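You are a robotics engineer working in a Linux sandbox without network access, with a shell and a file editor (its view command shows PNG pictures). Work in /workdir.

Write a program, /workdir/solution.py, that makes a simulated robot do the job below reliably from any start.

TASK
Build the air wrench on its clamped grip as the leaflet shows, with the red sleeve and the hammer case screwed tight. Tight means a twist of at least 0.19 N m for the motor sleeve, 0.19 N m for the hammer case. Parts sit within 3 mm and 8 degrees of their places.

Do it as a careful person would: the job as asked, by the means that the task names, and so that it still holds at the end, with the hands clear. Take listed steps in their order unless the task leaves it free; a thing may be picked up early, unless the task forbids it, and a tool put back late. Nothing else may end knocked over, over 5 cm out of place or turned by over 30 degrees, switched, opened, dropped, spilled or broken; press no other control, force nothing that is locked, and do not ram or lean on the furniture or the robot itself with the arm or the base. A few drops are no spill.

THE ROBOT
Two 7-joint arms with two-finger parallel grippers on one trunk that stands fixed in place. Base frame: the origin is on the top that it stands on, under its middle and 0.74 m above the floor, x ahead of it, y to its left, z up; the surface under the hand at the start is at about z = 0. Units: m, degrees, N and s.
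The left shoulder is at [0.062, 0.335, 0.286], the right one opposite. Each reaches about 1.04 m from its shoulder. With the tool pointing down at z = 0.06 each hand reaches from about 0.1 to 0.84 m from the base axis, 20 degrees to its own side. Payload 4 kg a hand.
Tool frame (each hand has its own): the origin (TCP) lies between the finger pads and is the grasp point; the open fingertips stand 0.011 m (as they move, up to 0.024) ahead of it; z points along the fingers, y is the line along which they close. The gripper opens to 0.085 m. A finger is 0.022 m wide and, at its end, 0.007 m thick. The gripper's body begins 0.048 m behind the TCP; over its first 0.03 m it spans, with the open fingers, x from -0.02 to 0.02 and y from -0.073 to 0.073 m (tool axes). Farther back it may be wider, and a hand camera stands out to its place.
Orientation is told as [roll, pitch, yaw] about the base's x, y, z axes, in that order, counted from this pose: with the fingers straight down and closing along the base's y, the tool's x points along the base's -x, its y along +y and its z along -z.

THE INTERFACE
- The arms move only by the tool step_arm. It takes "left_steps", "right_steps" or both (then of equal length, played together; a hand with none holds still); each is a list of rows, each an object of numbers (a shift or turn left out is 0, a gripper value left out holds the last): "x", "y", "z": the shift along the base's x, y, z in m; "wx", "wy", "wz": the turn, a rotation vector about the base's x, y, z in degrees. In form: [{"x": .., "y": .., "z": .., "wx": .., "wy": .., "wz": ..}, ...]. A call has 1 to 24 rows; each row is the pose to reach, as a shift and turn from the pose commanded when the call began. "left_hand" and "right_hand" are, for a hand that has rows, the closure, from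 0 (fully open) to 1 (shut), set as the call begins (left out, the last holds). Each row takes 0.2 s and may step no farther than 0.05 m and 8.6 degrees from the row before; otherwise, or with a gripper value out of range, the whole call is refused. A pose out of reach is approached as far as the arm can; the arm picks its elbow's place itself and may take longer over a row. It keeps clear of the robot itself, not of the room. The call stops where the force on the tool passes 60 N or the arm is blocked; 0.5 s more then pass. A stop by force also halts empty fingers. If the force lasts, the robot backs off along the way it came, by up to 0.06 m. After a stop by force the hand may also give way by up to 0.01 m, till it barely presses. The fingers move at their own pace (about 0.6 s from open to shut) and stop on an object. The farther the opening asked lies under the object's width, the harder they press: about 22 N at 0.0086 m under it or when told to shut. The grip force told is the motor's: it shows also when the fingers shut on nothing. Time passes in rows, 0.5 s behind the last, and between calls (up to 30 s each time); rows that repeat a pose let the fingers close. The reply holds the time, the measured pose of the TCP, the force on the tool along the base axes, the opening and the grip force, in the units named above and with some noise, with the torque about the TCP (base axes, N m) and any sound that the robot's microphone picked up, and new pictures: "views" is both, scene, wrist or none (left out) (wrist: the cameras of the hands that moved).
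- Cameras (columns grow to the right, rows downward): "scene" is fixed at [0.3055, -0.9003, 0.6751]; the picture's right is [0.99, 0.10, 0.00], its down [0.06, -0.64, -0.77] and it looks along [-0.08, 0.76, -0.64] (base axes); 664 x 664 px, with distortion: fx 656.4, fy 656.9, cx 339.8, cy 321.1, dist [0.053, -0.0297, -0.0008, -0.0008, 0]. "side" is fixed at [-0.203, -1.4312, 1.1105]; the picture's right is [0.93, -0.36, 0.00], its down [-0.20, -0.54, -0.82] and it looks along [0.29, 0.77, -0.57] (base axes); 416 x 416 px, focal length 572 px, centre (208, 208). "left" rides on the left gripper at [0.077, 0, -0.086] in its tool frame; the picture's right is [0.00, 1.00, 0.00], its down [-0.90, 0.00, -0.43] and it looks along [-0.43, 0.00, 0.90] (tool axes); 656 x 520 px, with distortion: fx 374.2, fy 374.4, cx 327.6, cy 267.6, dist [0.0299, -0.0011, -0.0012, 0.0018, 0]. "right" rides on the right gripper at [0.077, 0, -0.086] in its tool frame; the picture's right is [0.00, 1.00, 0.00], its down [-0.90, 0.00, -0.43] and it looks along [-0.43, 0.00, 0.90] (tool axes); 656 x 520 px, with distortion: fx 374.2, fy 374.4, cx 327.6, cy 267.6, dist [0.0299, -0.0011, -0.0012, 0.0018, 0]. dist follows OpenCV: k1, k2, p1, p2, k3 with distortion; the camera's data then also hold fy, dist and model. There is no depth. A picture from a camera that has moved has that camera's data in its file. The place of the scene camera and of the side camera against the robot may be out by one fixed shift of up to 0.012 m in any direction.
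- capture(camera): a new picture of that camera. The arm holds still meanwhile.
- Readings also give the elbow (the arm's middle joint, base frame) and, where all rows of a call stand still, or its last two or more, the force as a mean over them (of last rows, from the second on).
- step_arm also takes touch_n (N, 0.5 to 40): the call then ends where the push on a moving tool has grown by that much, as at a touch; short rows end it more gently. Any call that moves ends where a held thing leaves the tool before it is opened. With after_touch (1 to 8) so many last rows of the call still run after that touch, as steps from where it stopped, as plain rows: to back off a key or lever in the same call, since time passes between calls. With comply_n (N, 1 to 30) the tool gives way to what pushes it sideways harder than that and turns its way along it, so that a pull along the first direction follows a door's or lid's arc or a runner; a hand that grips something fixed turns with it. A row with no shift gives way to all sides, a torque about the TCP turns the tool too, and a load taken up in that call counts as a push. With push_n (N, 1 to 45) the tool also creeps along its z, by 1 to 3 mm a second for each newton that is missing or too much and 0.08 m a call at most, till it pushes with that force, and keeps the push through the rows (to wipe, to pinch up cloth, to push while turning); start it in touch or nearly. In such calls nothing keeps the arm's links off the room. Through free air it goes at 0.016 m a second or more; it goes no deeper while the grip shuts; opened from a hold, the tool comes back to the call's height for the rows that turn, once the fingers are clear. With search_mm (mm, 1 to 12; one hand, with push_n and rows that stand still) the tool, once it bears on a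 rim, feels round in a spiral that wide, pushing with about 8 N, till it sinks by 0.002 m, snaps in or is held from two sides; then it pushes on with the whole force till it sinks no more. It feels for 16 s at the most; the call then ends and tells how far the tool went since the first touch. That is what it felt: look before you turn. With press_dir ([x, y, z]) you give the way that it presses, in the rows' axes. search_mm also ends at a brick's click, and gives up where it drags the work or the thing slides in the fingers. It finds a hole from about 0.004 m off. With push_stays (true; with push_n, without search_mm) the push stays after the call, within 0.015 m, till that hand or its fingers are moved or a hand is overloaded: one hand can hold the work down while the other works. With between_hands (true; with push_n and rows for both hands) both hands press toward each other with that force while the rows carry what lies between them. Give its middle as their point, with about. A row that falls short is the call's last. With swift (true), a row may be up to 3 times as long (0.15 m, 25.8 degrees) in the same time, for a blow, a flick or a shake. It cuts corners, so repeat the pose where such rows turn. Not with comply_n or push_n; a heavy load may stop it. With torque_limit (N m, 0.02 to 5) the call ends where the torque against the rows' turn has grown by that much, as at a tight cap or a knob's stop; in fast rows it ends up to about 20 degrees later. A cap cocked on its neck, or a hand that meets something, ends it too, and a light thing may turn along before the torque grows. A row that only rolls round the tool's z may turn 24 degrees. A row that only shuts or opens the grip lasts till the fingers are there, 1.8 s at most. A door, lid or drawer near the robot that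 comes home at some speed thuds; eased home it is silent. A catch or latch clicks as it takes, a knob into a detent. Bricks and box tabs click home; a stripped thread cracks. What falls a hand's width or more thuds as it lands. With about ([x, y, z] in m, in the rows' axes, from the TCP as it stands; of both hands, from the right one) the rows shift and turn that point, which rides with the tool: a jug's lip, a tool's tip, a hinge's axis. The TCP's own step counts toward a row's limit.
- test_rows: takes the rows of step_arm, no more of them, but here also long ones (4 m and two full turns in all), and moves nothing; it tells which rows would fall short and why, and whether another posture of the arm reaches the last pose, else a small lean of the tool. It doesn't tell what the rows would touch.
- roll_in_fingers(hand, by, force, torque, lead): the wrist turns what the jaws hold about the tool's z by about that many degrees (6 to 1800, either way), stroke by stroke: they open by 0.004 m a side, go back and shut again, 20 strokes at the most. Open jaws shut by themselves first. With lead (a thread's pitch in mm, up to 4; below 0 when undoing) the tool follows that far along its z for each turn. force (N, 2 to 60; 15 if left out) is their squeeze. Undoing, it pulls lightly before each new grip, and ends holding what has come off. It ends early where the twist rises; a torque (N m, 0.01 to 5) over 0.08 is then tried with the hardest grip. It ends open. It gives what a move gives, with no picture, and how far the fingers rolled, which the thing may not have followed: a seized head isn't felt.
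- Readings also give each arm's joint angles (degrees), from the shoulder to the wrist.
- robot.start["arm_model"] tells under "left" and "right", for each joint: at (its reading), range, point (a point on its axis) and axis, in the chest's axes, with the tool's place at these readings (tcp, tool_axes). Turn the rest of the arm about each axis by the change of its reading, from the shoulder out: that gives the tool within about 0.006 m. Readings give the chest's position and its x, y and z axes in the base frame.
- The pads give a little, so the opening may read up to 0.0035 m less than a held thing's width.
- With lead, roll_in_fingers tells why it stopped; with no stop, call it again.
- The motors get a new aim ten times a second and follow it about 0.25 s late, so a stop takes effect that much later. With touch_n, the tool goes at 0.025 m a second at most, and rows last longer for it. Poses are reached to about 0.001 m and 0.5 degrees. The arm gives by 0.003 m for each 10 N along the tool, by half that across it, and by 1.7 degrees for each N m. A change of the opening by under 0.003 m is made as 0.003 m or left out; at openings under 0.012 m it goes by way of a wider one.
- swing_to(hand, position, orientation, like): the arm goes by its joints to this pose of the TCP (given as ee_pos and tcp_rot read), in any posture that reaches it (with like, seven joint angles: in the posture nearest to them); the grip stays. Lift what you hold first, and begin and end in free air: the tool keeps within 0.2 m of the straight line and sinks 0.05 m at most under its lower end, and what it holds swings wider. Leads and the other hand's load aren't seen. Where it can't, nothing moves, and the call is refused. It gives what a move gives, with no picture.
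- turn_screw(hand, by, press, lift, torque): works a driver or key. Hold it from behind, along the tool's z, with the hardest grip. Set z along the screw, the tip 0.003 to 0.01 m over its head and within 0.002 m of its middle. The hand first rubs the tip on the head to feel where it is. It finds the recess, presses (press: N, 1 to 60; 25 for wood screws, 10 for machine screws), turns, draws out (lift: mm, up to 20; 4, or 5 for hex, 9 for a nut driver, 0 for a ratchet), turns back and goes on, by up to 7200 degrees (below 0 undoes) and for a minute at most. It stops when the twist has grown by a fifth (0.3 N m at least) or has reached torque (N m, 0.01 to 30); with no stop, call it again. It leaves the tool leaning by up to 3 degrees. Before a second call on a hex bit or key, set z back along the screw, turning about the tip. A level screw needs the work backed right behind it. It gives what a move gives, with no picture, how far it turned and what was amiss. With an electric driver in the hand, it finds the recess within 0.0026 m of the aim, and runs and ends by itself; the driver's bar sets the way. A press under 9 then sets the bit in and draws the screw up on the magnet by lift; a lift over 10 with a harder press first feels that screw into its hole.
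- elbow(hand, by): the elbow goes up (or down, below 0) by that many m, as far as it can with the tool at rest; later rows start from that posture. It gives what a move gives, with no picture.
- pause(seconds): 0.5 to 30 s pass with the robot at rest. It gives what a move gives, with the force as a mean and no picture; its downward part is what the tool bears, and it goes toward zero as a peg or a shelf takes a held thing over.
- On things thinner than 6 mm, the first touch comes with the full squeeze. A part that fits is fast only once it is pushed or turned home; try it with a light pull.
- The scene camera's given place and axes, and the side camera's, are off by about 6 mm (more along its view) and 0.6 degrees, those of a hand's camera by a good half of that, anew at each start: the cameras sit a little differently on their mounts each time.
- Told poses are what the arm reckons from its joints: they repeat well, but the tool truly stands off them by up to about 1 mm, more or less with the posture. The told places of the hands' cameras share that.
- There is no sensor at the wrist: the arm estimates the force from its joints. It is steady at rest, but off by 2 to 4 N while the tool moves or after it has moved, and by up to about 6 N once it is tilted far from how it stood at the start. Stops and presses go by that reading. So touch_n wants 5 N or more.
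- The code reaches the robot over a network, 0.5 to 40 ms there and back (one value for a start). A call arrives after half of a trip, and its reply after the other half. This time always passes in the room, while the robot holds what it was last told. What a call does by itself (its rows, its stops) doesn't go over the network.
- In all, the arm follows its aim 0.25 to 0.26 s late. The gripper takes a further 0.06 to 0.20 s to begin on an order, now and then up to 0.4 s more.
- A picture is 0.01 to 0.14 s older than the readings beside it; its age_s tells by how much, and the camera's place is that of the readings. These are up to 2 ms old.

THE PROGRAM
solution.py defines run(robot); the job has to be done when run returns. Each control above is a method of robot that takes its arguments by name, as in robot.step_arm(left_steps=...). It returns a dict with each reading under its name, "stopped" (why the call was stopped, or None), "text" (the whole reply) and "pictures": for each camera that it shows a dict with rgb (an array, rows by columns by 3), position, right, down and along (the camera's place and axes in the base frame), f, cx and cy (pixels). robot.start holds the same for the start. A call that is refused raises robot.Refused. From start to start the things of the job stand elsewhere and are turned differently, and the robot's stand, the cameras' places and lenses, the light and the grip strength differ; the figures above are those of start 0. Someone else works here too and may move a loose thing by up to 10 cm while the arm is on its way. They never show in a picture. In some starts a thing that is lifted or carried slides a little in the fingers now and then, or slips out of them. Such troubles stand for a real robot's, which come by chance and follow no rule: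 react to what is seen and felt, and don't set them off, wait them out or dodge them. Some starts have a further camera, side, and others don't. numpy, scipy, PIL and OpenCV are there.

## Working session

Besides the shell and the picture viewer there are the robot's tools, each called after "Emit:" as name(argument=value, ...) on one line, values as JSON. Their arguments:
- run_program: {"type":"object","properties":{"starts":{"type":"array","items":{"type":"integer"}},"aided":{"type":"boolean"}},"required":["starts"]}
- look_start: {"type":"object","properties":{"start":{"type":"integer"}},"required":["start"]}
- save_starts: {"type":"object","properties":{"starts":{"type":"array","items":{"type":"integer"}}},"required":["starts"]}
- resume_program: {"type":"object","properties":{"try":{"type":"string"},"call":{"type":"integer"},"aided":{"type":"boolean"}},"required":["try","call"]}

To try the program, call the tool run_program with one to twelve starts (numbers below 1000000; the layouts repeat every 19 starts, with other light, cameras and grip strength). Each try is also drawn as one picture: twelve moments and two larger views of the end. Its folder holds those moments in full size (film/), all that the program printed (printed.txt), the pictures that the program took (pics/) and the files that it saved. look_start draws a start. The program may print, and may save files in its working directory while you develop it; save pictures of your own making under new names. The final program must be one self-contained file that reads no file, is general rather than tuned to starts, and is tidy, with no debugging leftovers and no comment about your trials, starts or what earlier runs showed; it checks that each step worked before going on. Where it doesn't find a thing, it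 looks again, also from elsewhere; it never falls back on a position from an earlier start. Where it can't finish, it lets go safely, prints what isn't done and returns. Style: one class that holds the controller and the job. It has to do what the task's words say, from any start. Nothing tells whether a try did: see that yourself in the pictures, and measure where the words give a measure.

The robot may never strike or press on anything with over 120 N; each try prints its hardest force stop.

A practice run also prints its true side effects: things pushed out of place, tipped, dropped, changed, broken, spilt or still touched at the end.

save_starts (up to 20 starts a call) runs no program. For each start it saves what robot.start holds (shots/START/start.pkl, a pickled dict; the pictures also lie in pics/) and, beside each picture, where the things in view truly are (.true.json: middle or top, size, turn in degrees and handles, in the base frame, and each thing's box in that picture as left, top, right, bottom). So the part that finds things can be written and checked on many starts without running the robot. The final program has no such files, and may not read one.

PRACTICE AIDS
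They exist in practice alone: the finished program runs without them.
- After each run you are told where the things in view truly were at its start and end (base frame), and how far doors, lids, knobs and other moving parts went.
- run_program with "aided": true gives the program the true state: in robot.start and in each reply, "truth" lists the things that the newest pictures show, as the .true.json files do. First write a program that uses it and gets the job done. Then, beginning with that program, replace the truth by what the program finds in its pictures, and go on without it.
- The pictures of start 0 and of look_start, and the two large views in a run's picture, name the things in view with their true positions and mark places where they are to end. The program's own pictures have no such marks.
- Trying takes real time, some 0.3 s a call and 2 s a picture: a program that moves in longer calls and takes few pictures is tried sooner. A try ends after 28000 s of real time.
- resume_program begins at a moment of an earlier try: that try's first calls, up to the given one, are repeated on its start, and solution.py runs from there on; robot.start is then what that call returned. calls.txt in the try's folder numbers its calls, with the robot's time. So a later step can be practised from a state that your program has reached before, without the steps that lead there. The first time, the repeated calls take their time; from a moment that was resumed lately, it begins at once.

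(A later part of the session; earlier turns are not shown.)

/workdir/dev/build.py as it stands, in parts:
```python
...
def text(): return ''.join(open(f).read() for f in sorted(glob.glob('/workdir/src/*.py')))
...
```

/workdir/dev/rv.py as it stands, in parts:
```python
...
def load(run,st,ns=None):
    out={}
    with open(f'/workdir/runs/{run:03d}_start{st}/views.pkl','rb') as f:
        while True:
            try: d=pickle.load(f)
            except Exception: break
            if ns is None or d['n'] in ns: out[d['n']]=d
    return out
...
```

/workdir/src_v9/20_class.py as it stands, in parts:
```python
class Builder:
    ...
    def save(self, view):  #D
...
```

```bash
cd /workdir; sed -n 1,380p src/50_job.py
```

```text
    # ------------------------------------------------------- getting to know

    def survey(self):
        """Pictures of the whole bench, by one hand after the other."""
        views = []
        for hand in sorted(HANDS, key=lambda hand: abs(self.aim[hand][1, 3])):
            self.park(hand)
        for hand, columns in (("left", (0.26, 0.03)), ("right", (-0.66, -0.42, -0.2))):
            for x, y, pitch in [(0.51, y, -20) for y in columns] + [(0.34, y, 0) for y in columns[::-1]]:
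                self.travel(hand, self.station(x, y, pitch=pitch), 0.085 if self.width(hand) < 0.08 else None)
                views.append(self.look(hand))
            self.find_pads(hand, views[-4:])
        return views

    def calibrate(self, hand, grip):
        """Looks at the grip from three rolls of the hand, to fit both its place and the camera's mount."""
        outward = bearing_of(grip[:3, 3] - self.arm[hand].shoulder) + 180
        views = []
        for roll in (-110, 0, 110):
            self.travel(hand, frame(grip[:3, 3] + [0, 0, 0.14], turn(Z, outward + roll) @ DOWN))
            views.append(self.look(hand))
        grip, residual = self.fit_mount(hand, views, grip)
        self.log("calibrated", hand, grip[:3, 3] / MM, rotvec(grip[:3, :3]), residual)  #D
        if residual > 0.48:
            raise InterruptedError(f"the {hand} camera can't make out the grip")
        self.grip[hand] = frame(grip[:3, 3]) @ spin(bearing_of(grip[:3, 0]))

    def stand_in(self, views):
        """Where one camera is too bright to tell colours, views of its side of the bench by the other."""
        glare = {hand: np.mean([view.soft.max(2) > 250 for view in views if view.hand == hand]) for hand in HANDS}
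        worse = max(HANDS, key=glare.get)
        self.dazzled = worse if glare[worse] > 0.22 + glare[other_than(worse)] else None
        self.log("glare", glare["left"], glare["right"])  #D
        sides = {"left": (0.05, 0.28), "right": (-0.18, -0.38), None: ()}
        return [view for y in sides[self.dazzled] for view in self.look_around(np.array([0.31, y, 0]))]

    def reluctance(self, hand):
        """The cost of calling on a hand that is at rest or sees badly."""
        return 0.3 * (hand in self.parked) + 3 * (hand == self.dazzled)

    def take_stock(self, views):
        self.parts = []
        self.map_room(views)
        self.room[self.room < 0.03] = 0
        self.find_parts(views, around(self.grip["left"][:3, 3], 0.62))
        self.map_room(views)
        places = [y for y in (0.5, 0.44, 0.38, 0.32) if (self.room * around([0.3, y], 0.17)).max() < 0.95]
        self.rest["left"] = self.station(0.4, max(places, default=0.26))
        self.parked.discard("left")
        self.log("stock", [sort.name for sort in self.wanted()])  #D

    def get_ready(self):
        views = self.survey()
        grip = self.find_grip(views)
        if grip is None:
            raise InterruptedError("the grip is not to be seen")
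        self.grip = {hand: grip for hand in HANDS}
        self.take_stock(views)
        for hand in ("right", "left"):
            self.calibrate(hand, grip)
        self.take_stock(views + self.stand_in(views))
        return True

    def viewpoints(self, spot, leans, distance):
        """Tool poses that point at a spot from all sides, their cost, and the obstacles that it is judged by.

        None of them reaches out to the left of what the survey shows.
        """
        yaws, leans = np.array(list(product(range(0, 360, 15), leans))).T
        tools = frame(spot, turn(Z, yaws) @ turn(Y, leans) @ DOWN) @ frame(-Z * distance)
        obstacles = self.obstacles(self.heights() + 0.02)
        cost = self.crowding(tools, finger_skin(0.085, 0.085), obstacles)
        return tools, np.where(apply(tools, HAND_SKIN)[..., 1].max(1) < 0.57, cost, np.inf), obstacles

    def look_around(self, spot):
        """Views of a spot from two or three sides."""
        tools, cost, obstacles = self.viewpoints(spot, (0, 15, 30, -15), 0.2 - min(0.08, spot[2]))
        costs = {hand: self.strain(hand, tools, cost, obstacles) + 2 * self.reluctance(hand) for hand in HANDS}
        hand = min(HANDS, key=lambda hand: np.sort(costs[hand])[:32].clip(None, 12).sum())
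        cost, eyes, views = costs[hand], (tools @ self.mount[hand])[:, :3, 3], []
        while len(views) < 3 and np.isfinite(cost.min()):
            best = cost.argmin()
            cost[norm(eyes - eyes[best], axis=1) < 0.09] = np.inf
            with suppress(self.robot.Refused):
                self.travel(hand, tools[best], 0.085 if self.width(hand) < 0.08 else None)
                views.append(self.look(hand))
        return views

    def seek(self, needed):
        """Looks for what is missing where it was last, and for a needed sort on all of the bench.

        Spots that were combed in vain since the last part was gripped come late, and so do those at the next job.
        """
        if self.trail is not None:
            self.traces.update({sort.name: self.trail for sort in self.wanted()})
        start = self.traces.get(needed.name, self.grip["left"][:3, 3]) if self.trail is None else self.trail
        spots = np.mgrid[0.14:0.7:0.17, -0.77:0.43:0.17, :1].reshape(3, -1).T
        spots = sorted(spots[self.room[cells_of(spots)] < 0.2],
                       key=lambda spot: (self.combed.count(tuple(spot)), spot[1] < -0.7, norm(spot - start)))
        for spot in [start * [1, 1, 0]] + spots:
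            self.log("SEEK", [sort.name for sort in self.wanted()], np.array(spot) / MM)  #D
            self.limit()  #D
            views = self.look_around(spot)
            if views:
                self.verify(views, spot)
                self.find_parts(views, around(spot, 0.19), tumbled=True)
            if any(part.sort is needed for part in self.parts):
                break
            self.combed.append(tuple(spot))
        self.trail = None

    def verify(self, views, spot):
        """Strikes off the parts near a spot that these views show not to be where they were."""
        for part in [part for part in self.parts if norm(middle_of(part) - spot) < 0.15]:
            middle = middle_of(part)
            others = [(p.sort, p.T) for p in self.parts if p is not part] + self.stack("left")
            showing = [view for view in self.views_of(views, middle) if self.in_sight(view, middle[None], others)[0]]
            if len(showing) > 1 and self.settle(part, showing, 0.002, self.turns_for(part, 4))[1] < 0.15:
                self.log("  GONE", part.sort.name, middle / MM)  #D
                self.parts.remove(part)

    def strike_off(self, part, reason):
        """Gives up a part's known place, so that it is looked for anew."""
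        self.parts = [other for other in self.parts if other is not part]
        self.phantoms.append(part)
        self.trail = middle_of(part)
        raise InterruptedError(f"the {part.sort.name} {reason}")

    # -------------------------------------------------------------- picking

    def refresh(self, hand, part):
        """Measures a part again from close by, more widely if it isn't quite there; how far it has rolled.

        Of a part that was struck off and then found here again, a faint likeness will do.
        """
        views, score, before = [self.look(hand)], 0.0, part.T
        faint = 0.11 if self.phantoms_at(part) else 0.19
        for span, within, gain, least in ((0.004, 10, 0, faint), (0.016, 25, 0.08, 0.27), (0.003, 90, 0.015, 0.19)):
            if score < 0.36 or within == 90 and upright(part) and part.sort.period:
                turns = self.turns_for(part, within if upright(part) else within % 90)
                T, merit = self.settle(part, views, span, turns)
                self.log("  seen" if within == 10 else "  wider", part.sort.name, merit, (T[:3, 3] - before[:3, 3]) / MM, rotvec(T[:3, :3] @ before[:3, :3].T))  #D
                if merit > max(score + gain, least):
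                    part.T, score = T, merit
        if not score:
            self.strike_off(part, "is not where it was")
        return 0 if upright(part) else rotvec(before[:3, :3].T @ part.T[:3, :3])[2]

    def approach(self, part, pick):
        """Brings the open jaws round a part, as it is seen from close by; the tool's pose for the grasp."""
        hand, planned = pick.hand, part.T @ pick.offset
        out = self.way_out(planned)
        tips = apply(planned, finger_skin(pick.opening, pick.hold.width))
        above = (points_of(part) @ out).max() - (tips @ out).min() + 0.004
        grazes = tips[:, 2].min() < points_of(part)[:, 2].min() + 0.0015
        part.failures.append((hand, planned[:3, :3]))
        self.travel(hand, shifted(planned, out * above + Z * 0.022), pick.opening)
        roll = self.refresh(hand, part)
        tool = part.T @ spin(-roll) @ pick.offset
        twist = max(norm(rotvec(tool[:3, :3] @ planned[:3, :3].T)), 0 if pick.target else abs(roll))
        if norm((tool - planned)[:3, 3]) > 0.007 or twist > 14:
            part.failures.pop()
            raise InterruptedError(f"the {part.sort.name} has moved")
        self.move(hand, shifted(tool, out * above), 0.01)
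        self.trim(hand, shifted(tool, out * above), 0.0006)
        touched = self.nudge(hand, -out * (above - 0.003 * grazes), stride=0.005, touch_n=10)
        if grazes and not touched and self.nudge(hand, -out * 0.006, stride=0.001, touch_n=7):
            self.nudge(hand, out * 0.0005)
        self.log("  at", (self.pose(hand)[:3, 3] - tool[:3, 3]) / MM, grazes, touched)  #D
        if (self.pose(hand)[:3, 3] - tool[:3, 3]) @ out > 0.003:
            self.trail = middle_of(part)
            raise InterruptedError(f"the fingers met something at the {part.sort.name}")
        return tool

    def take(self, part, pick):
        """Grips a part and lifts it. A lying vane may turn out to be held by its faces, not its edges, or so round."""
        hand, sort, grip = pick.hand, part.sort, pick.hold
        tool = self.approach(part, pick)
        T = inv(tool) @ part.T @ pick.offset @ pick.T
        self.nudge(hand, 0, opening=0)
        if pick.target:
            pick.target.T = pick.target.T @ inv(pick.T) @ T
            if sort is VANE and grip in sort.holds[:2] and (self.width(hand) < 0.007) != (grip.width < 0.007):
                grip, T, pick.target.T = sort.holds[grip is sort.holds[0]], T @ spin(90), pick.target.T @ spin(90)
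        slack = inv(self.pose(hand)) @ tool
        T = frame(slack[:3, 3] * [1, 0, 1], turn(Y, rotvec(slack[:3, :3])[1])) @ T
        self.log("  shut", self.width(hand) / MM, slack[:3, 3] / MM, np.array(self.state[hand + "_ft_force"]))  #D
        if not -min(0.003, 0.7 * grip.width) < self.width(hand) - grip.width < 0.0025:
            self.strike_off(part, "is not between the fingers")
        self.parts.remove(part)
        self.combed = []
        self.held = record(hand=hand, sort=sort, T=T, hold=grip, sure=part.sure, pivot=apply(T, grip.centre))
        if self.nudge(hand, Z * 0.03, stride=0.005, touch_n=20):
            self.nudge(hand, Z * (tool[2, 3] - self.aim[hand][2, 3]))
            self.let_go()
            self.strike_off(part, "doesn't come up")
        self.drill()  #D

    def limit(self):  #D
        if self.state["time"] > 4500: raise RuntimeError("dev time limit")  #D
  #D
    def drill(self):  #D
        import os, random  #D
        start, held = int(("0" + os.getcwd().split("_start")[-1]) if "_start" in os.getcwd() else 0), self.held  #D
        k = sum(s.done for s in self.steps); rng = random.Random(start * 100 + k); self.drilled = getattr(self, "drilled", set())  #D
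        if 1000 <= start < 2000 and k not in self.drilled and rng.random() < 0.45:  #D
            self.drilled.add(k); hand = held.hand; self.held = None  #D
            self.nudge(hand, Z * rng.uniform(0.0, 0.07) + Z * 0.03 * (held.sort is VANE), stride=0.02)  #D
            a = rng.uniform(0, 6.28); by = np.array([math.cos(a), math.sin(a), 0.8]) * rng.uniform(0.005, 0.04)  #D
            self.log("DRILL", held.sort.name)  #D
            self.nudge(hand, by, stride=0.012, opening=max(0.013, held.hold.width + 0.006)); self.nudge(hand, 0, opening=0)  #D
            self.held = held; self.check_hold()  #D

    def let_go(self):
        held, self.held = self.held, None
        self.nudge(held.hand, 0, opening=max(0.013, held.hold.width + 0.008))

    def measure_held(self, views):
        """Finds out whether the part has slid or pivoted in the fingers; how well the pictures bear that out.

        The first view is the holding hand's own, which alone tells only the larger changes, and none of a slim part.
        """
        held, sort, alone = self.held, self.held.sort, len(views) == 1
        if alone and sort.radius < 0.0085:
            return 1.0
        tool = views[0].tool
        T, jaws, pivot = tool @ held.T, tool[:3, 1], apply(tool, held.pivot)
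        along = T[:3, 2] if abs(T[:3, 2] @ jaws) < 0.5 else tool[:3, 2]
        along = unit(along - jaws * (along @ jaws))
        axes, roll = np.c_[np.cross(jaws, along), jaws, along], 2 * bool(sort.period)
        best = self.score(sort, self.fit(sort, T, views, [0.0004, 0.0002, 0.0004, 0.1, 0.7, roll], axes=axes)[0], views)
        least, spread = best + (0.05 if alone else -0.02), [0.0005 if alone else 0.0015, 0.0002, 0.0015, 0.1, 3, roll]
        first = best  #D
        near = product(np.outer((0, 2, 4, 7), unit(jaws * jaws[2] - Z)), (0, -5, 5, -10, 10, -16, 16))
        far = product(np.outer(range(-12, 13, 4), along), range(-36, 37, 6))
        for trials in (near, far):
            for slide, degrees in trials:
                trial = shifted(turned(T, turn(jaws, degrees), pivot), slide * MM)
                trial = self.fit(sort, trial, views, spread, (3, 2, 1.5), axes)[0]
                score = self.score(sort, trial, views)
                merit = score - abs(degrees) * (0.002 if alone else 0.0005)
                if merit > least:
                    best, least, held.T = score, merit, inv(tool) @ trial
            if best > (0.17 if alone else 0.27):
                break
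        self.log("  held", first, len(views))  #D
        if not np.allclose(tool @ held.T, T): self.log("  SLID", best, axes.T @ (apply(tool @ held.T @ inv(T), pivot) - pivot) / MM, axes.T @ rotvec((tool @ held.T)[:3, :3] @ T[:3, :3].T))  #D
        return best

    def set_down(self, target):
        """Lowers the held part till it rests on the bench, and lets it go."""
        hand = self.held.hand
        self.travel(hand, shifted(target.T @ inv(self.held.T), Z * 0.035))
        self.measure_held([self.look(hand)])
        tool = target.T @ inv(self.held.T)
        self.move(hand, shifted(tool, Z * 0.025), 0.01)
        if not self.nudge(hand, -Z * 0.018, stride=0.005, touch_n=9):
            self.nudge(hand, -Z * 0.018, stride=0.0015, touch_n=7)
        self.log("  down", self.state["stopped"] is not None, (self.pose(hand)[:3, 3] - tool[:3, 3]) / MM, np.array(self.state[hand + "_ft_force"]))  #D
        self.let_go()
        self.parts.append(target)
        self.nudge(hand, Z * (points_of(target)[:, 2].max() + 0.005), stride=0.012)

    def put_away(self):
        """Sets what the hand holds down on the open bench."""
        held, obstacles = self.held, self.obstacles(self.heights(), self.bench)
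        for way in self.stations(held.sort) + held.sort.leanings:
            for target in self.free_places(held, held.sort, way, obstacles)[:1]:
                self.set_down(target)
                return
        raise RuntimeError(f"there is no place for the {held.sort.name}")

    def rake(self, part):
        """Draws a low part that no grasp reaches out into the open; whether there was a way to."""
        low = np.ptp(points_of(part)[:, 2]) < 0.02 and middle_of(part)[2] < 0.03
        shut_in = not self.picks(part, self.scene_for(part).bench, part.sort.holds, np.zeros_like)
        shut_in = shut_in or self.force_rake(part)  #D
        stroke = low and shut_in and self.raking(part)
        if not stroke:
            return False
        hand = stroke.hand
        self.log("RAKE", part.sort.name, middle_of(part) / MM, hand, stroke.cost, stroke.way / MM, stroke.tool[:3, 3] / MM, stroke.tool[:3, 2])  #D
        self.nudge(hand, 0, opening=0)
        self.travel(hand, shifted(stroke.tool, Z * 0.03))
        self.look(hand)  #D
        self.nudge(hand, -Z * 0.036, stride=0.002, touch_n=7)
        self.log("  on", (self.pose(hand)[:3, 3] - stroke.tool[:3, 3]) / MM, np.array(self.state[hand + "_ft_force"]))  #D
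        rows = self.rows(hand, self.between(self.aim[hand], shifted(self.aim[hand], stroke.way), 0.004))
        self.state = self.robot.step_arm(**{hand + "_steps": rows}, push_n=8, press_dir=[0, 0, -1])
        self.aim[hand] = self.pose(hand)
        self.log("  drawn", (self.pose(hand)[:3, 3] - stroke.tool[:3, 3]) / MM, np.array(self.state[hand + "_ft_force"]), self.state["stopped"])  #D
        self.nudge(hand, Z * 0.03, stride=0.005)
        return True

    def force_rake(self, part):  #D
        import os  #D
        return "_start12" in os.getcwd() and not upright(part) and not part.laid_out and np.ptp(points_of(part)[:, 2]) < 0.02 and sum(s.done for s in self.steps) not in self.__dict__.setdefault("raked", set())  #D
  #D
    def choose(self, step):
        """The part to take next and how: one for this step, or else one that is in its way."""
        if self.trail is not None or not any(part.sort is step.sort for part in self.parts):
            self.seek(step.sort)
        parts = [part for part in self.parts if part.sort is step.sort]
        if not parts:
            doubted, self.phantoms = any(phantom.sort is step.sort for phantom in self.phantoms), []
            raise (InterruptedError if doubted else RuntimeError)(f"the {step.sort.name} is nowhere to be seen")
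        for part in parts:  #D
            if self.force_rake(part) and self.rake(part): self.raked.add(sum(s.done for s in self.steps)); self.strike_off(part, "was raked")  #D
        options = [(part, pick) for part in parts for pick in [self.best_plan(part, step)] if pick]
        if options:
            return min(options, key=lambda option: option[0].doubt + option[1].cost)
        if self.phantoms_at(parts[0]) and not self.rake(parts[0]):
            places = np.array([middle_of(parts[0]), self.grip["left"][:3, 3]])[:, :2]
            nearness = [(norm(middle_of(part)[:2] - places, axis=1).min() - part.sort.radius, part)
                        for part in self.parts if part not in parts and not part.laid_out]
            for distance, part in sorted(nearness, key=lambda pair: pair[0])[:4]:
                pick = distance < 0.12 and self.clearing(part)
                if pick:
                    return part, pick
        self.strike_off(parts[0], "can't be reached")

    def make_room(self):
        """Moves off a part that the growing work would shut in; whether there is none left."""
        grip = self.grip["left"]
        for part in self.parts:
            if norm((middle_of(part) - grip[:3, 3])[:2]) < 0.1 + part.sort.radius and not part.laid_out:
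                last = max(k for k, step in enumerate(self.steps) if step.sort is part.sort)
                work = [(GRIP, grip)] + [(step.sort, grip @ step.seat) for step in self.steps[:last]]
                obstacles = self.obstacles(self.heights(part, work), self.bench)
                picks = self.picks(part, obstacles, part.sort.holds[:1], np.zeros_like)
                pick = (not picks or picks[0].cost > 3) and self.clearing(part)
                if pick:
                    self.carry_out(part, pick, None)
                    return False
        return True

    # ------------------------------------------------------------- building

    def level(self):
        """How high the held part stands in the grip's frame."""
        return (inv(self.grip[self.held.hand]) @ self.pose(self.held.hand) @ self.held.T)[2, 3]

    def sight(self, view, step):
        """Measures the part that the next one goes into; how far it stands from where it was taken to be."""
        host, hand = step.host, self.held.hand
        body, T = (host.sort, self.grip[hand] @ host.seat) if host else (GRIP, self.grip[hand])
        screens = self.stack(hand, host)[not host:] + [(self.held.sort, self.pose(hand) @ self.held.T)]
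        turns = step.rides and view.hand == hand
        spread = [0.001, 0.001, 0, 0, 0, 3 * turns] if view.hand == hand else [0.002, 0.002, 0.002, 0, 0, 0]
        found, match = self.fit(body, T, [view], spread, (4, 3, 2, 1.5, 1.5), screens=screens)
        self.log("  sight", match, (found[:3, 3] - T[:3, 3]) / MM, rotvec(found[:3, :3] @ T[:3, :3].T))  #D
        if match < 0.25:
            return np.zeros(3)
        for other in self.steps * turns:
            if other is host or other.rides and other.host is host:
                other.seat = spin(rotvec(found[:3, :3] @ T[:3, :3].T)[2]) @ other.seat
        return found[:3, 3] - T[:3, 3]

    def watch(self, step, offset):
        """The other hand's view of the held part from the side, if it can get one, in the holding hand's terms."""
        holder, hand = self.held.hand, other_than(self.held.hand)
        tool = self.pose(holder)
        spot = apply(tool @ self.held.T, Z * self.held.sort.height / 3)
        tools, cost, obstacles = self.viewpoints(spot, (-55, -45, -35, 45, 55), 0.16)
        squint = 1 - abs(unit((tools @ self.mount[hand])[:, :3, 3] - spot) @ tool[:3, 1])
        apart = self.distance_to(holder, apply(tools, HAND_SKIN[::2])).min(1) > 0.104
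        cost = self.strain(hand, tools, np.where(apart & (squint < 0.55), cost + 14 * squint, np.inf), obstacles, tool)
        self.log("  watch", cost.min(), squint[cost.argmin()])  #D
        if not np.isfinite(cost.min()):
            return []
        self.cross(hand, tools[cost.argmin()], 0.085 if self.width(hand) < 0.08 else None)
        view = self.look(hand)
        self.park(hand)
        view.tool = self.grip[holder] @ inv(self.grip[hand]) @ view.tool
        view.tool = shifted(view.tool, offset - self.sight(view, step))
        return [view]

    def line_up(self, step, doubtful):
        """Brings the held part over its place and measures both, in doubt from the side too; the seat's pose."""
        held, hand = self.held, self.held.hand
```

```bash
cd /workdir; sed -n 380,733p src/50_job.py
```

```text
        held, hand = self.held, self.held.hand
        obstacles = self.obstacles(self.heights(None, self.stack("left")[:1]) * self.off_axis())
        for _ in range(3):
            cost, symmetry = self.best_seat(held, step, obstacles)
            if not np.isfinite(cost):
                break
            before, seat = held.T, self.grip[hand] @ step.seat @ symmetry
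            self.travel(hand, shifted(seat, Z * (step.entry + 0.025 - step.seat[2, 3])) @ inv(held.T))
            views = [self.look(hand)]
            offset = self.sight(views[0], step)
            if doubtful or self.measure_held(views) < 0.17:
                held.T = before
                if self.measure_held(views + self.watch(step, offset)) < 0.1:
                    break
            if norm(rotvec(held.T[:3, :3] @ before[:3, :3].T)) < 8:
                return shifted(self.grip[hand] @ step.seat @ symmetry, offset)
        raise InterruptedError(f"the {held.sort.name} sits awry in the fingers")

    def feel(self, hand):
        """Presses down and feels round for the way in."""
        self.state = self.robot.step_arm(**{hand + "_steps": [{"z": 0.0}] * 3}, push_n=10, search_mm=2.5,
                                         press_dir=[0, 0, -1])
        self.aim[hand] = self.pose(hand)
        self.log("  search", self.level() / MM, self.state["stopped"], self.state["text"][-100:])  #D
        self.check_hold()

    def feed(self, step, seat):
        """Lowers the held part into its place, feeling for the way where it meets an edge; whether it got there."""
        hand, slanting = self.held.hand, abs(self.held.T[2, 2]) < 0.9
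        tool = shifted(seat, Z * (step.entry - step.seat[2, 3])) @ inv(self.held.T)
        self.move(hand, shifted(tool, Z * 0.006), 0.008)
        self.trim(hand, tool, 0.0003)
        for twist in (0, 0, 4, -8) if step.sort.period else (0, 0, 0):
            if twist:
                self.move(hand, shifted(turned(self.aim[hand], turn(Z, twist), seat[:3, 3]), Z * 0.002))
            self.nudge(hand, -Z * (self.level() - step.free + 0.004 * step.bears), stride=0.003, touch_n=8)
            self.log("  in", self.state["stopped"] is not None, self.level() / MM, "want", step.free / MM, (self.pose(hand)[:2, 3] - tool[:2, 3]) / MM, np.array(self.state[hand + "_ft_force"]))  #D
            if slanting and self.level() > step.entry - 0.008:
                break
            if self.level() > step.free + 0.0025:
                self.look(hand)  #D
                self.feel(hand)
            if self.level() < step.free + 0.0025:
                if not step.bears and self.level() < step.free - 0.001:
                    self.nudge(hand, Z * (step.free - self.level()), stride=0.003)
                return True
            if norm((self.aim[hand] - tool)[:2, 3]) > 0.003:
                break
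        return False

    def roll(self, hand, by, lead, **options):
        """Turns what the jaws hold along its thread; the turns made, and whether the twist rose to what is asked."""
        self.state = self.robot.roll_in_fingers(hand=hand, by=by, force=15, lead=lead, **options)
        self.aim[hand] = self.pose(hand)
        self.log("  screw", self.pose(hand)[2, 3] / MM, self.state["stopped"], self.state["fingers rolled"], [v for k, v in self.state.items() if "sound" in k])  #D
        return abs(self.state["fingers rolled"]) / 360, "torque asked for" in (self.state["stopped"] or "")

    def wind(self, hand, start, step):
        """Like roll, for up to twenty single strokes.

        Before each the open hand goes back onto the thread's axis, lest the part rub on what turns inside it.
        """
        total = 0
        for _ in range(20):
            centred = shifted(start, -Z * total * step.lead * MM)
            self.move(hand, centred, 0.01)
            self.trim(hand, centred, 0.0004)
            turns, tight = self.roll(hand, 48, step.lead, torque=TIGHT)
            total += turns
            if step.sort is CASE:
                self.move(hand, shifted(centred, Z * 0.045), 0.012)
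                self.follow_anvil([self.look(hand)], 0.07)
                self.move(hand, centred, 0.012)
            if tight:
                break
        return total, tight

    def follow_anvil(self, views, gain):
        """Notes from its square drive how far the case has dragged the anvil round by now; the anvil's pose.

        A new heading has to fit better than the last by this gain.
        """
        seat = self.grip[views[0].hand] @ self.steps[-2].seat
        trials = {degrees: self.align(DRIVE, seat @ spin(degrees), views, 0.002, 0.0004)
                  for degrees in range(self.dragged - 66, self.dragged + 24, 2)}
        best = max(trials, key=lambda degrees: trials[degrees][1])
        self.log("  DRAG", len(views), best, trials[best][1], trials[self.dragged][1], trials[best + 44 if best + 44 in trials else best - 44][1], (trials[best][0][:3, 3] - seat[:3, 3]) / MM)  #D
        if trials[best][1] > max(trials[self.dragged][1] + gain, 0.24):
            self.dragged = best
        return trials[self.dragged][0]

    def comes_off(self, held, place):
        """Grips a part again at the place where it was let go, and tries it with a light pull."""
        self.move(held.hand, frame(place, self.aim[held.hand][:3, :3]), 0.003, touch_n=10)
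        self.nudge(held.hand, 0, opening=0)
        self.held = held
        if not self.nudge(held.hand, Z * 0.015, stride=0.002, touch_n=12):
            return True
        self.move(held.hand, frame(place, self.aim[held.hand][:3, :3]), 0.003)
        self.let_go()
        return False

    def screw(self, step):
        """Screws the held part down till the twist is well over what is asked, after all the turns of its thread.

        A part that comes tight too soon is undone. One that its thread doesn't take is the wrong way round.
        """
        held, hand, total = self.held, self.held.hand, 0
        place, sunk = self.aim[hand][:3, 3], self.level() < step.free - 0.0015
        start = frame([*self.grip[hand][:2, 3], place[2]], turn(Z, bearing_of(-self.aim[hand][:3, 0])) @ DOWN)
        self.let_go()
        for call in range(5):
            turns, tight = self.wind(hand, shifted(start, -Z * min(total, 3) * step.lead * MM), step)
            total += turns
            if tight and total * step.lead * MM > 0.7 * (step.free - step.seat[2, 3]):
                return
            if tight:
                self.roll(hand, -360 * total - 90, -step.lead)
            if (tight or sunk or call) and self.comes_off(held, place):
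                self.draw_out(step)
                if held.sort.reversible and not tight:
                    held.T, held.sure = end_for_end(held.sort, held.T), True
                raise InterruptedError(f"the thread doesn't take the {held.sort.name}")
        raise RuntimeError(f"the {held.sort.name} doesn't come tight")

    def twist_test(self, hand, step):  #D
        import os  #D
        if not os.getcwd().endswith("900001"): return  #D
        for torque in (0.45, 0.6, 0.8, 1.1):  #D
            self.log("  LADDER", torque); self.roll(hand, 180, step.lead, torque=torque); self.log("  ", self.state["text"][-300:].replace("\n", " | "))  #D
            self.nudge(hand, 0, opening=0); A = self.aim[hand]  #D
            for k in (0, 0, 0.6, 1.2, 1.6, 2, 2.5, 3, 4, 6):  #D
                self.move(hand, turned(A, turn(Z, k), A[:3, 3])); r = self.robot.pause(seconds=0.6); self.state = {**self.state, **r}  #D
                self.log("  TWIST", step.sort.name, k, "%.2f" % rotvec(self.pose(hand)[:3, :3] @ A[:3, :3].T)[2], "%.2f" % self.state[hand + "_wrist_torque"][2])  #D
        self.roll(hand, 180, step.lead, torque=TIGHT)  #D
  #D
    def draw_out(self, step):
        self.nudge(self.held.hand, Z * (step.entry + 0.025 - self.level()), stride=0.005, touch_n=25)

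    def top_of(self, step):
        return apply(self.grip["left"] @ step.seat, Z * step.sort.height)

    def colour_on_top(self, sort, T, views, screens):
        """The share of a part's top face that shows its colour, and not a dark hole."""
        way, radius = sort.ways[0], norm(sort.skin[:, :2], axis=1) / MM
        on_top = (sort.skin[:, 2] > sort.height - 1e-5) & (radius < way.ring[0]) & (radius > way.ring[1])
        top, shown, seen = apply(T, sort.skin[on_top]), 0, 5
        for view in views:
            lit = view.soft.max(2) > 0.4 * np.median(view.soft)
            coloured = self.material(view, [*way.material.split(), "wood"]) & lit
            clear, coloured = (sample(image, self.project(view, top)[None], cv2.INTER_NEAREST)[0]
                               * self.in_sight(view, top, screens) for image in (view.clear, coloured & view.clear))
            shown, seen = shown + coloured.sum(), seen + clear.sum()
        return shown / seen

    def proud(self, step, views, least):
        """How far a part stands over its seat in these views; None if they don't show it with this score."""
        if not views:
            return None
        seat, screens = self.grip[views[0].hand] @ step.seat, self.stack(views[0].hand, step)
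        rises = np.arange(-2, 32) * MM
        trials = [self.align(step.sort, shifted(seat, Z * rise), views, 0.0008, 0.0004, screens) for rise in rises]
        scores = np.array([score for _, score in trials])
        raised = scores.max() > max(scores[:5].max() + 0.05, 0.26)
        best = scores.argmax() if raised else scores[:5].argmax()
        colour = step.bears or self.colour_on_top(step.sort, trials[best][0], views, screens)
        self.log("  check", scores[:5].max(), rises[scores[:5].argmax()] / MM, "else", scores[6:].max(), rises[6 + scores[6:].argmax()] / MM, "colour", colour)  #D
        return rises[best] * raised if scores[best] > least and colour > 0.1 else None

    def back_off(self, hand):
        """Raises the hand over the work and opens it."""
        top = max(0.1, *(self.top_of(step)[2] for step in self.steps if step.done))
        self.nudge(hand, Z * max(0.02, top + 0.05 - self.aim[hand][2, 3]), stride=0.012)
        self.nudge(hand, 0, opening=max(0.05, self.width(hand)))

    def glance(self, hand):
        """Two views of the work from over it."""
        first = self.look(hand)
        across = self.aim[hand][:3, 1] * [1, 1, 0]
        self.nudge(hand, across * math.copysign(0.045, across @ ([0.4, 0, 0] - self.aim[hand][:3, 3])), stride=0.025)
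        return [first, self.look(hand)]

    def press(self, hand, step, rise, tool):
        """Presses a part home with the fingertips, from over the pose in which the tool let it go."""
        opening = max(0.0, step.sort.holds[0].width - 0.011)
        top = self.top_of(step)[2] + fingertip(opening)
        self.move(hand, frame([*tool[:2, 3], top + rise + 0.015], tool[:3, :3]), 0.01, opening)
        self.nudge(hand, -Z * (rise + 0.018), stride=0.002, touch_n=8)
        self.log("  PRESS", rise / MM, (self.pose(hand)[2, 3] - top) / MM)  #D
        self.back_off(hand)

    def confirm(self, hand, step, tool):
        """Sees that a part that was let go sits; one that stands proud is pressed home, or else is loose again.

        One that was felt to go in but can't be made out there counts as seated, unless it is seen to lie about.
        """
        rise = self.proud(step, self.glance(hand), 0.17)
        if rise and step.pitches == (0,):
            self.press(hand, step, rise, tool)
            rise = self.proud(step, self.glance(hand), 0.17)
        if rise == 0:
            return
        views, known = self.look_around(self.top_of(step)), len(self.parts)
        rise = self.proud(step, views, 0.17)
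        step.done = rise == 0
        if rise:
            self.parts.append(loose_part(step.sort, shifted(self.grip[hand] @ step.seat, Z * rise)))
        elif rise is None and views:
            self.find_parts(views, around(self.top_of(step), 0.19), tumbled=True)
            self.parts[known:] = [part for part in self.parts[known:] if part.sort is step.sort and part.score > 0.33]
        step.done = len(self.parts) == known
        if not step.done:
            raise InterruptedError(f"the {step.sort.name} doesn't sit in its place")

    def insert(self, step):
        """Builds the held part in, and sees that it sits."""
        hand = self.held.hand
        for attempt in range(3):
            if self.feed(step, self.line_up(step, attempt or step.pitches != (0,))):
                break
            self.draw_out(step)
        else:
            raise InterruptedError(f"the {step.sort.name} doesn't go in")
        if step.lead:
            self.screw(step)
            self.twist_test(hand, step)  #D
        else:
            self.let_go()
        step.done, tool = True, self.aim[hand]
        self.back_off(hand)
        if not step.lead:
            self.confirm(hand, step, tool)

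    def square_up(self):
        """Turns the anvil back by its square drive if the case has dragged it round; whether it stood in line."""
        views = self.look_around(self.top_of(self.steps[-2]))
        if not views:
            raise InterruptedError("the anvil is out of sight")
        hand, drive, T = views[0].hand, ANVIL.holds[2], self.follow_anvil(views, 0.02)
        back = -wrap(self.dragged, ANVIL.period)
        self.log("SQUARE", hand, self.dragged)  #D
        if abs(back) <= 4:
            return True
        tools = T @ spin(np.arange(0, 360, 90)) @ frame(drive.centre, DOWN)
        tools = shifted(tools, Z * (fingertip(drive.width) - drive.depth))
        halfway = self.postures(hand, turned(tools, turn(Z, back / 2), T[:3, 3]))[0]
        tool = tools[abs(halfway[:, 6]).argmin()]
        self.travel(hand, shifted(tool, Z * 0.03), 0.03)
        self.trim(hand, tool, 0.0006)
        if not self.nudge(hand, -Z * 0.03, stride=0.005, touch_n=10):
            self.nudge(hand, 0, opening=0)
            self.log("  shut", self.width(hand) / MM, np.array(self.state[hand + "_ft_force"]))  #D
            if abs(self.width(hand) - drive.width) < 0.002:
                self.move(hand, turned(self.aim[hand], turn(Z, back), T[:3, 3]))
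                self.dragged = 0
            self.log("  turned", np.array(self.state[hand + "_wrist_torque"]) * 100, np.array(self.state[hand + "_ft_force"]))  #D
            self.nudge(hand, 0, opening=0.03)
        self.back_off(hand)
        raise InterruptedError("the anvil stood out of line")

    def carry_out(self, part, pick, step):
        self.log("PICK", part.sort.name, math.degrees(math.acos(np.clip(part.T[2, 2], -1, 1))), middle_of(part) / MM, pick.hand, pick.hold.width / MM, pick.grasp, pick.cost, pick.opening / MM, pick.target and middle_of(pick.target) / MM)  #D
        self.take(part, pick)
        if pick.target:
            self.set_down(pick.target)
        else:
            self.insert(step)

    def check_seat(self, step):
        """Sees whether a part that was lost over its place has dropped into it, or stands loose there."""
        views = self.look_around(self.top_of(step))
        rise = self.proud(step, views, 0.28)
        if rise == 0 and not step.lead:
            step.done, self.trail = True, None
        elif rise is not None:
            part = loose_part(step.sort, shifted(self.grip[views[0].hand] @ step.seat, Z * rise))
            if step.sort in self.wanted() and len(self.phantoms_at(part)) < 2:
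                self.parts.append(part)
                self.trail = None

    def advance(self, step):
        """One pick towards a step, unless its part has dropped into its place; whether the step is done."""
        self.limit()  #D
        if not (step.done or self.trail is None) and norm((self.trail - self.top_of(step))[:2]) < 0.012:
            self.check_seat(step)
        if not step.done:
            self.carry_out(*self.choose(step), step)
        return step.done

    def recover(self):
        """After a mishap: the hands go up, an empty one opening first, and what is still held is put down.

        A hand that is at the end of its reach, or that the robot itself is in the way of, makes for the open bench.
        """
        cornered = "would meet" in self.state["text"]
        for hand in HANDS:
            if hand not in self.parked:
                if not (self.held and self.held.hand == hand) and self.width(hand) < 0.08:
                    closure = max(0.0, 0.85 - self.width(hand) / 0.085)
                    self.state = self.robot.step_arm(**{hand + "_steps": [{"z": 0.0}], hand + "_hand": closure})
                if cornered or abs(self.joints(hand)[0, 3]) < 30:
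                    aside = unit((self.arm[hand].shoulder + 0.4 * X - self.aim[hand][:3, 3]) * [1, 1, 0])
                    self.nudge(hand, aside * 0.04 + Z * 0.025, stride=0.005, touch_n=12)
                if self.aim[hand][2, 3] < 0.26:
                    self.nudge(hand, Z * 0.04, stride=0.01)
        if self.held:
            self.put_away()

    def persist(self, action, attempts):
        """Repeats an action, recovering from each mishap, till it tells that it is done."""
        mishap = None
        for _ in range(attempts):
            try:
                if mishap:
                    self.recover()
                    mishap = None
                if action():
                    return
            except (InterruptedError, self.robot.Refused) as trouble:
                mishap = trouble
                self.log("MISHAP", mishap)  #D
                print("Trying again:", mishap)
        raise RuntimeError(str(mishap or "no attempt led anywhere"))

    def withdraw(self):
        for hand in sorted(HANDS, key=lambda hand: hand in self.parked):
            self.park(hand)
        return True

    def skew(self, step, sign):  #D
        import os  #D
        if step.sort is ANVIL and "_start12" in os.getcwd(): step.seat = step.seat @ spin(-sign * (8 + 5 * (int(os.getcwd()[-2:]) % 10)))  #D
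  #D
    def build(self):
        try:
            self.persist(self.get_ready, 3)
            self.persist(self.make_room, 12)
            for step in self.steps:
                self.skew(step, 1)  #D
                self.persist(lambda: self.advance(step), 24)
                self.skew(step, -1)  #D
            self.persist(self.square_up, 4)
        except RuntimeError as reason:
            self.log("FAILED", reason)  #D
            left = ", ".join(step.sort.name for step in self.steps if not step.done) or "nothing"
            print(f"Gave up: {reason}. Not built in: {left}.")
        try:
            self.persist(lambda: self.put_away() if self.held else self.withdraw(), 4)
        except RuntimeError as reason:
            print("The hands are not clear:", reason)


def run(robot):
    Builder(robot).build()
```

```bash
cd /workdir; ls runs/028_start5010/pics/*.png | sed 's/.*\///' | awk -F_ '$1>440 && $1<640' | tr '\n' ' '; python3 - <<'EOF'
from PIL import Image, ImageDraw
import glob,os
fs=[f for f in sorted(glob.glob('/workdir/runs/028_start5010/pics/*.png')) if 466<=int(os.path.basename(f).split('_')[0])<=640]
fs=fs[-12:] if len(fs)<=12 else fs[:12]
W=Image.new('RGB',(1600,960))
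for i,f in enumerate(fs):
    im=Image.open(f).convert('RGB').resize((400,317)); ImageDraw.Draw(im).text((4,4),os.path.basename(f),fill='yellow'); W.paste(im,((i%4)*400,(i//4)*320))
W.save('/workdir/my/a.png')
EOF
```

```text
445_left.png 447_left.png 449_left.png 452_left.png 461_left.png 470_left.png 472_left.png 475_left.png 484_left.png 493_left.png 507_left.png 516_left.png 525_left.png 627_left.png 636_left.png 
```

View /workdir/my/a.png

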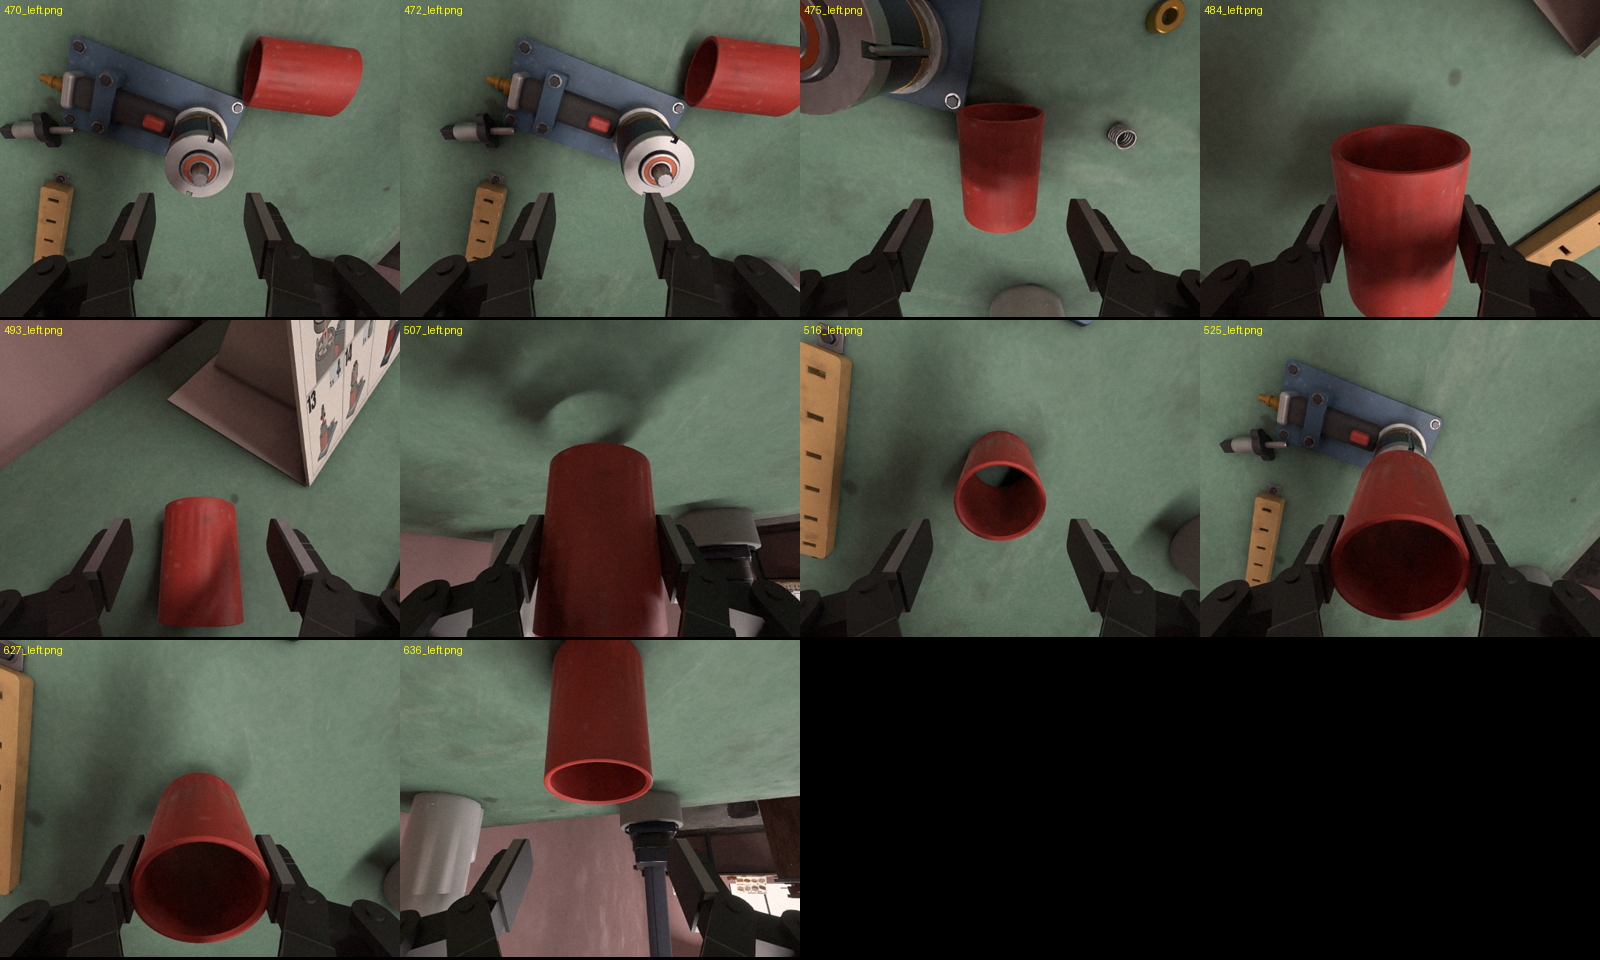

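```bash
cd /workdir; python3 - <<'EOF'
from PIL import Image, ImageDraw
import glob,os,json
fs=[f for f in sorted(glob.glob('/workdir/runs/028_start5010/pics/*.png')) if 636<=int(os.path.basename(f).split('_')[0])<=700][:12]
W=Image.new('RGB',(1600,960))
for i,f in enumerate(fs):
    im=Image.open(f).convert('RGB').resize((400,317)); ImageDraw.Draw(im).text((4,4),os.path.basename(f),fill='yellow'); W.paste(im,((i%4)*400,(i//4)*320))
    j=json.load(open(f[:-4]+'.json')); print(os.path.basename(f), {k:j[k] for k in j if k in('position','along','time')})
W.save('/workdir/my/a.png')
EOF
```

```text
636_left.png {'position': [0.3766, 0.0192, 0.1347], 'along': [-0.9285, 0.1632, -0.3337]}
644_left.png {'position': [0.229, 0.0233, 0.184], 'along': [0.1695, 0.289, -0.9422]}
653_left.png {'position': [0.299, 0.1431, 0.1126], 'along': [-0.4733, -0.8169, -0.3297]}
664_left.png {'position': [0.5063, 0.2344, 0.194], 'along': [0.2151, -0.2591, -0.9416]}
672_left.png {'position': [0.5948, 0.2058, 0.2122], 'along': [-0.4235, 0.0757, -0.9028]}
683_left.png {'position': [0.4671, -0.0819, 0.2868], 'along': [-0.3052, 0.3009, -0.9034]}
685_left.png {'position': [0.3746, -0.0942, 0.2861], 'along': [0.2152, 0.3704, -0.9036]}
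688_left.png {'position': [0.48, 0.0107, 0.2863], 'along': [-0.3731, -0.217, -0.9021]}
690_left.png {'position': [0.5339, -0.1452, 0.2856], 'along': [-0.3085, 0.3064, -0.9005]}
692_left.png {'position': [0.5461, -0.0516, 0.2859], 'along': [-0.3738, -0.2179, -0.9016]}
694_left.png {'position': [0.4406, -0.1575, 0.286], 'along': [0.2165, 0.374, -0.9018]}
696_left.png {'position': [0.3479, -0.1567, 0.2869], 'along': [-0.215, 0.37, -0.9039]}
```

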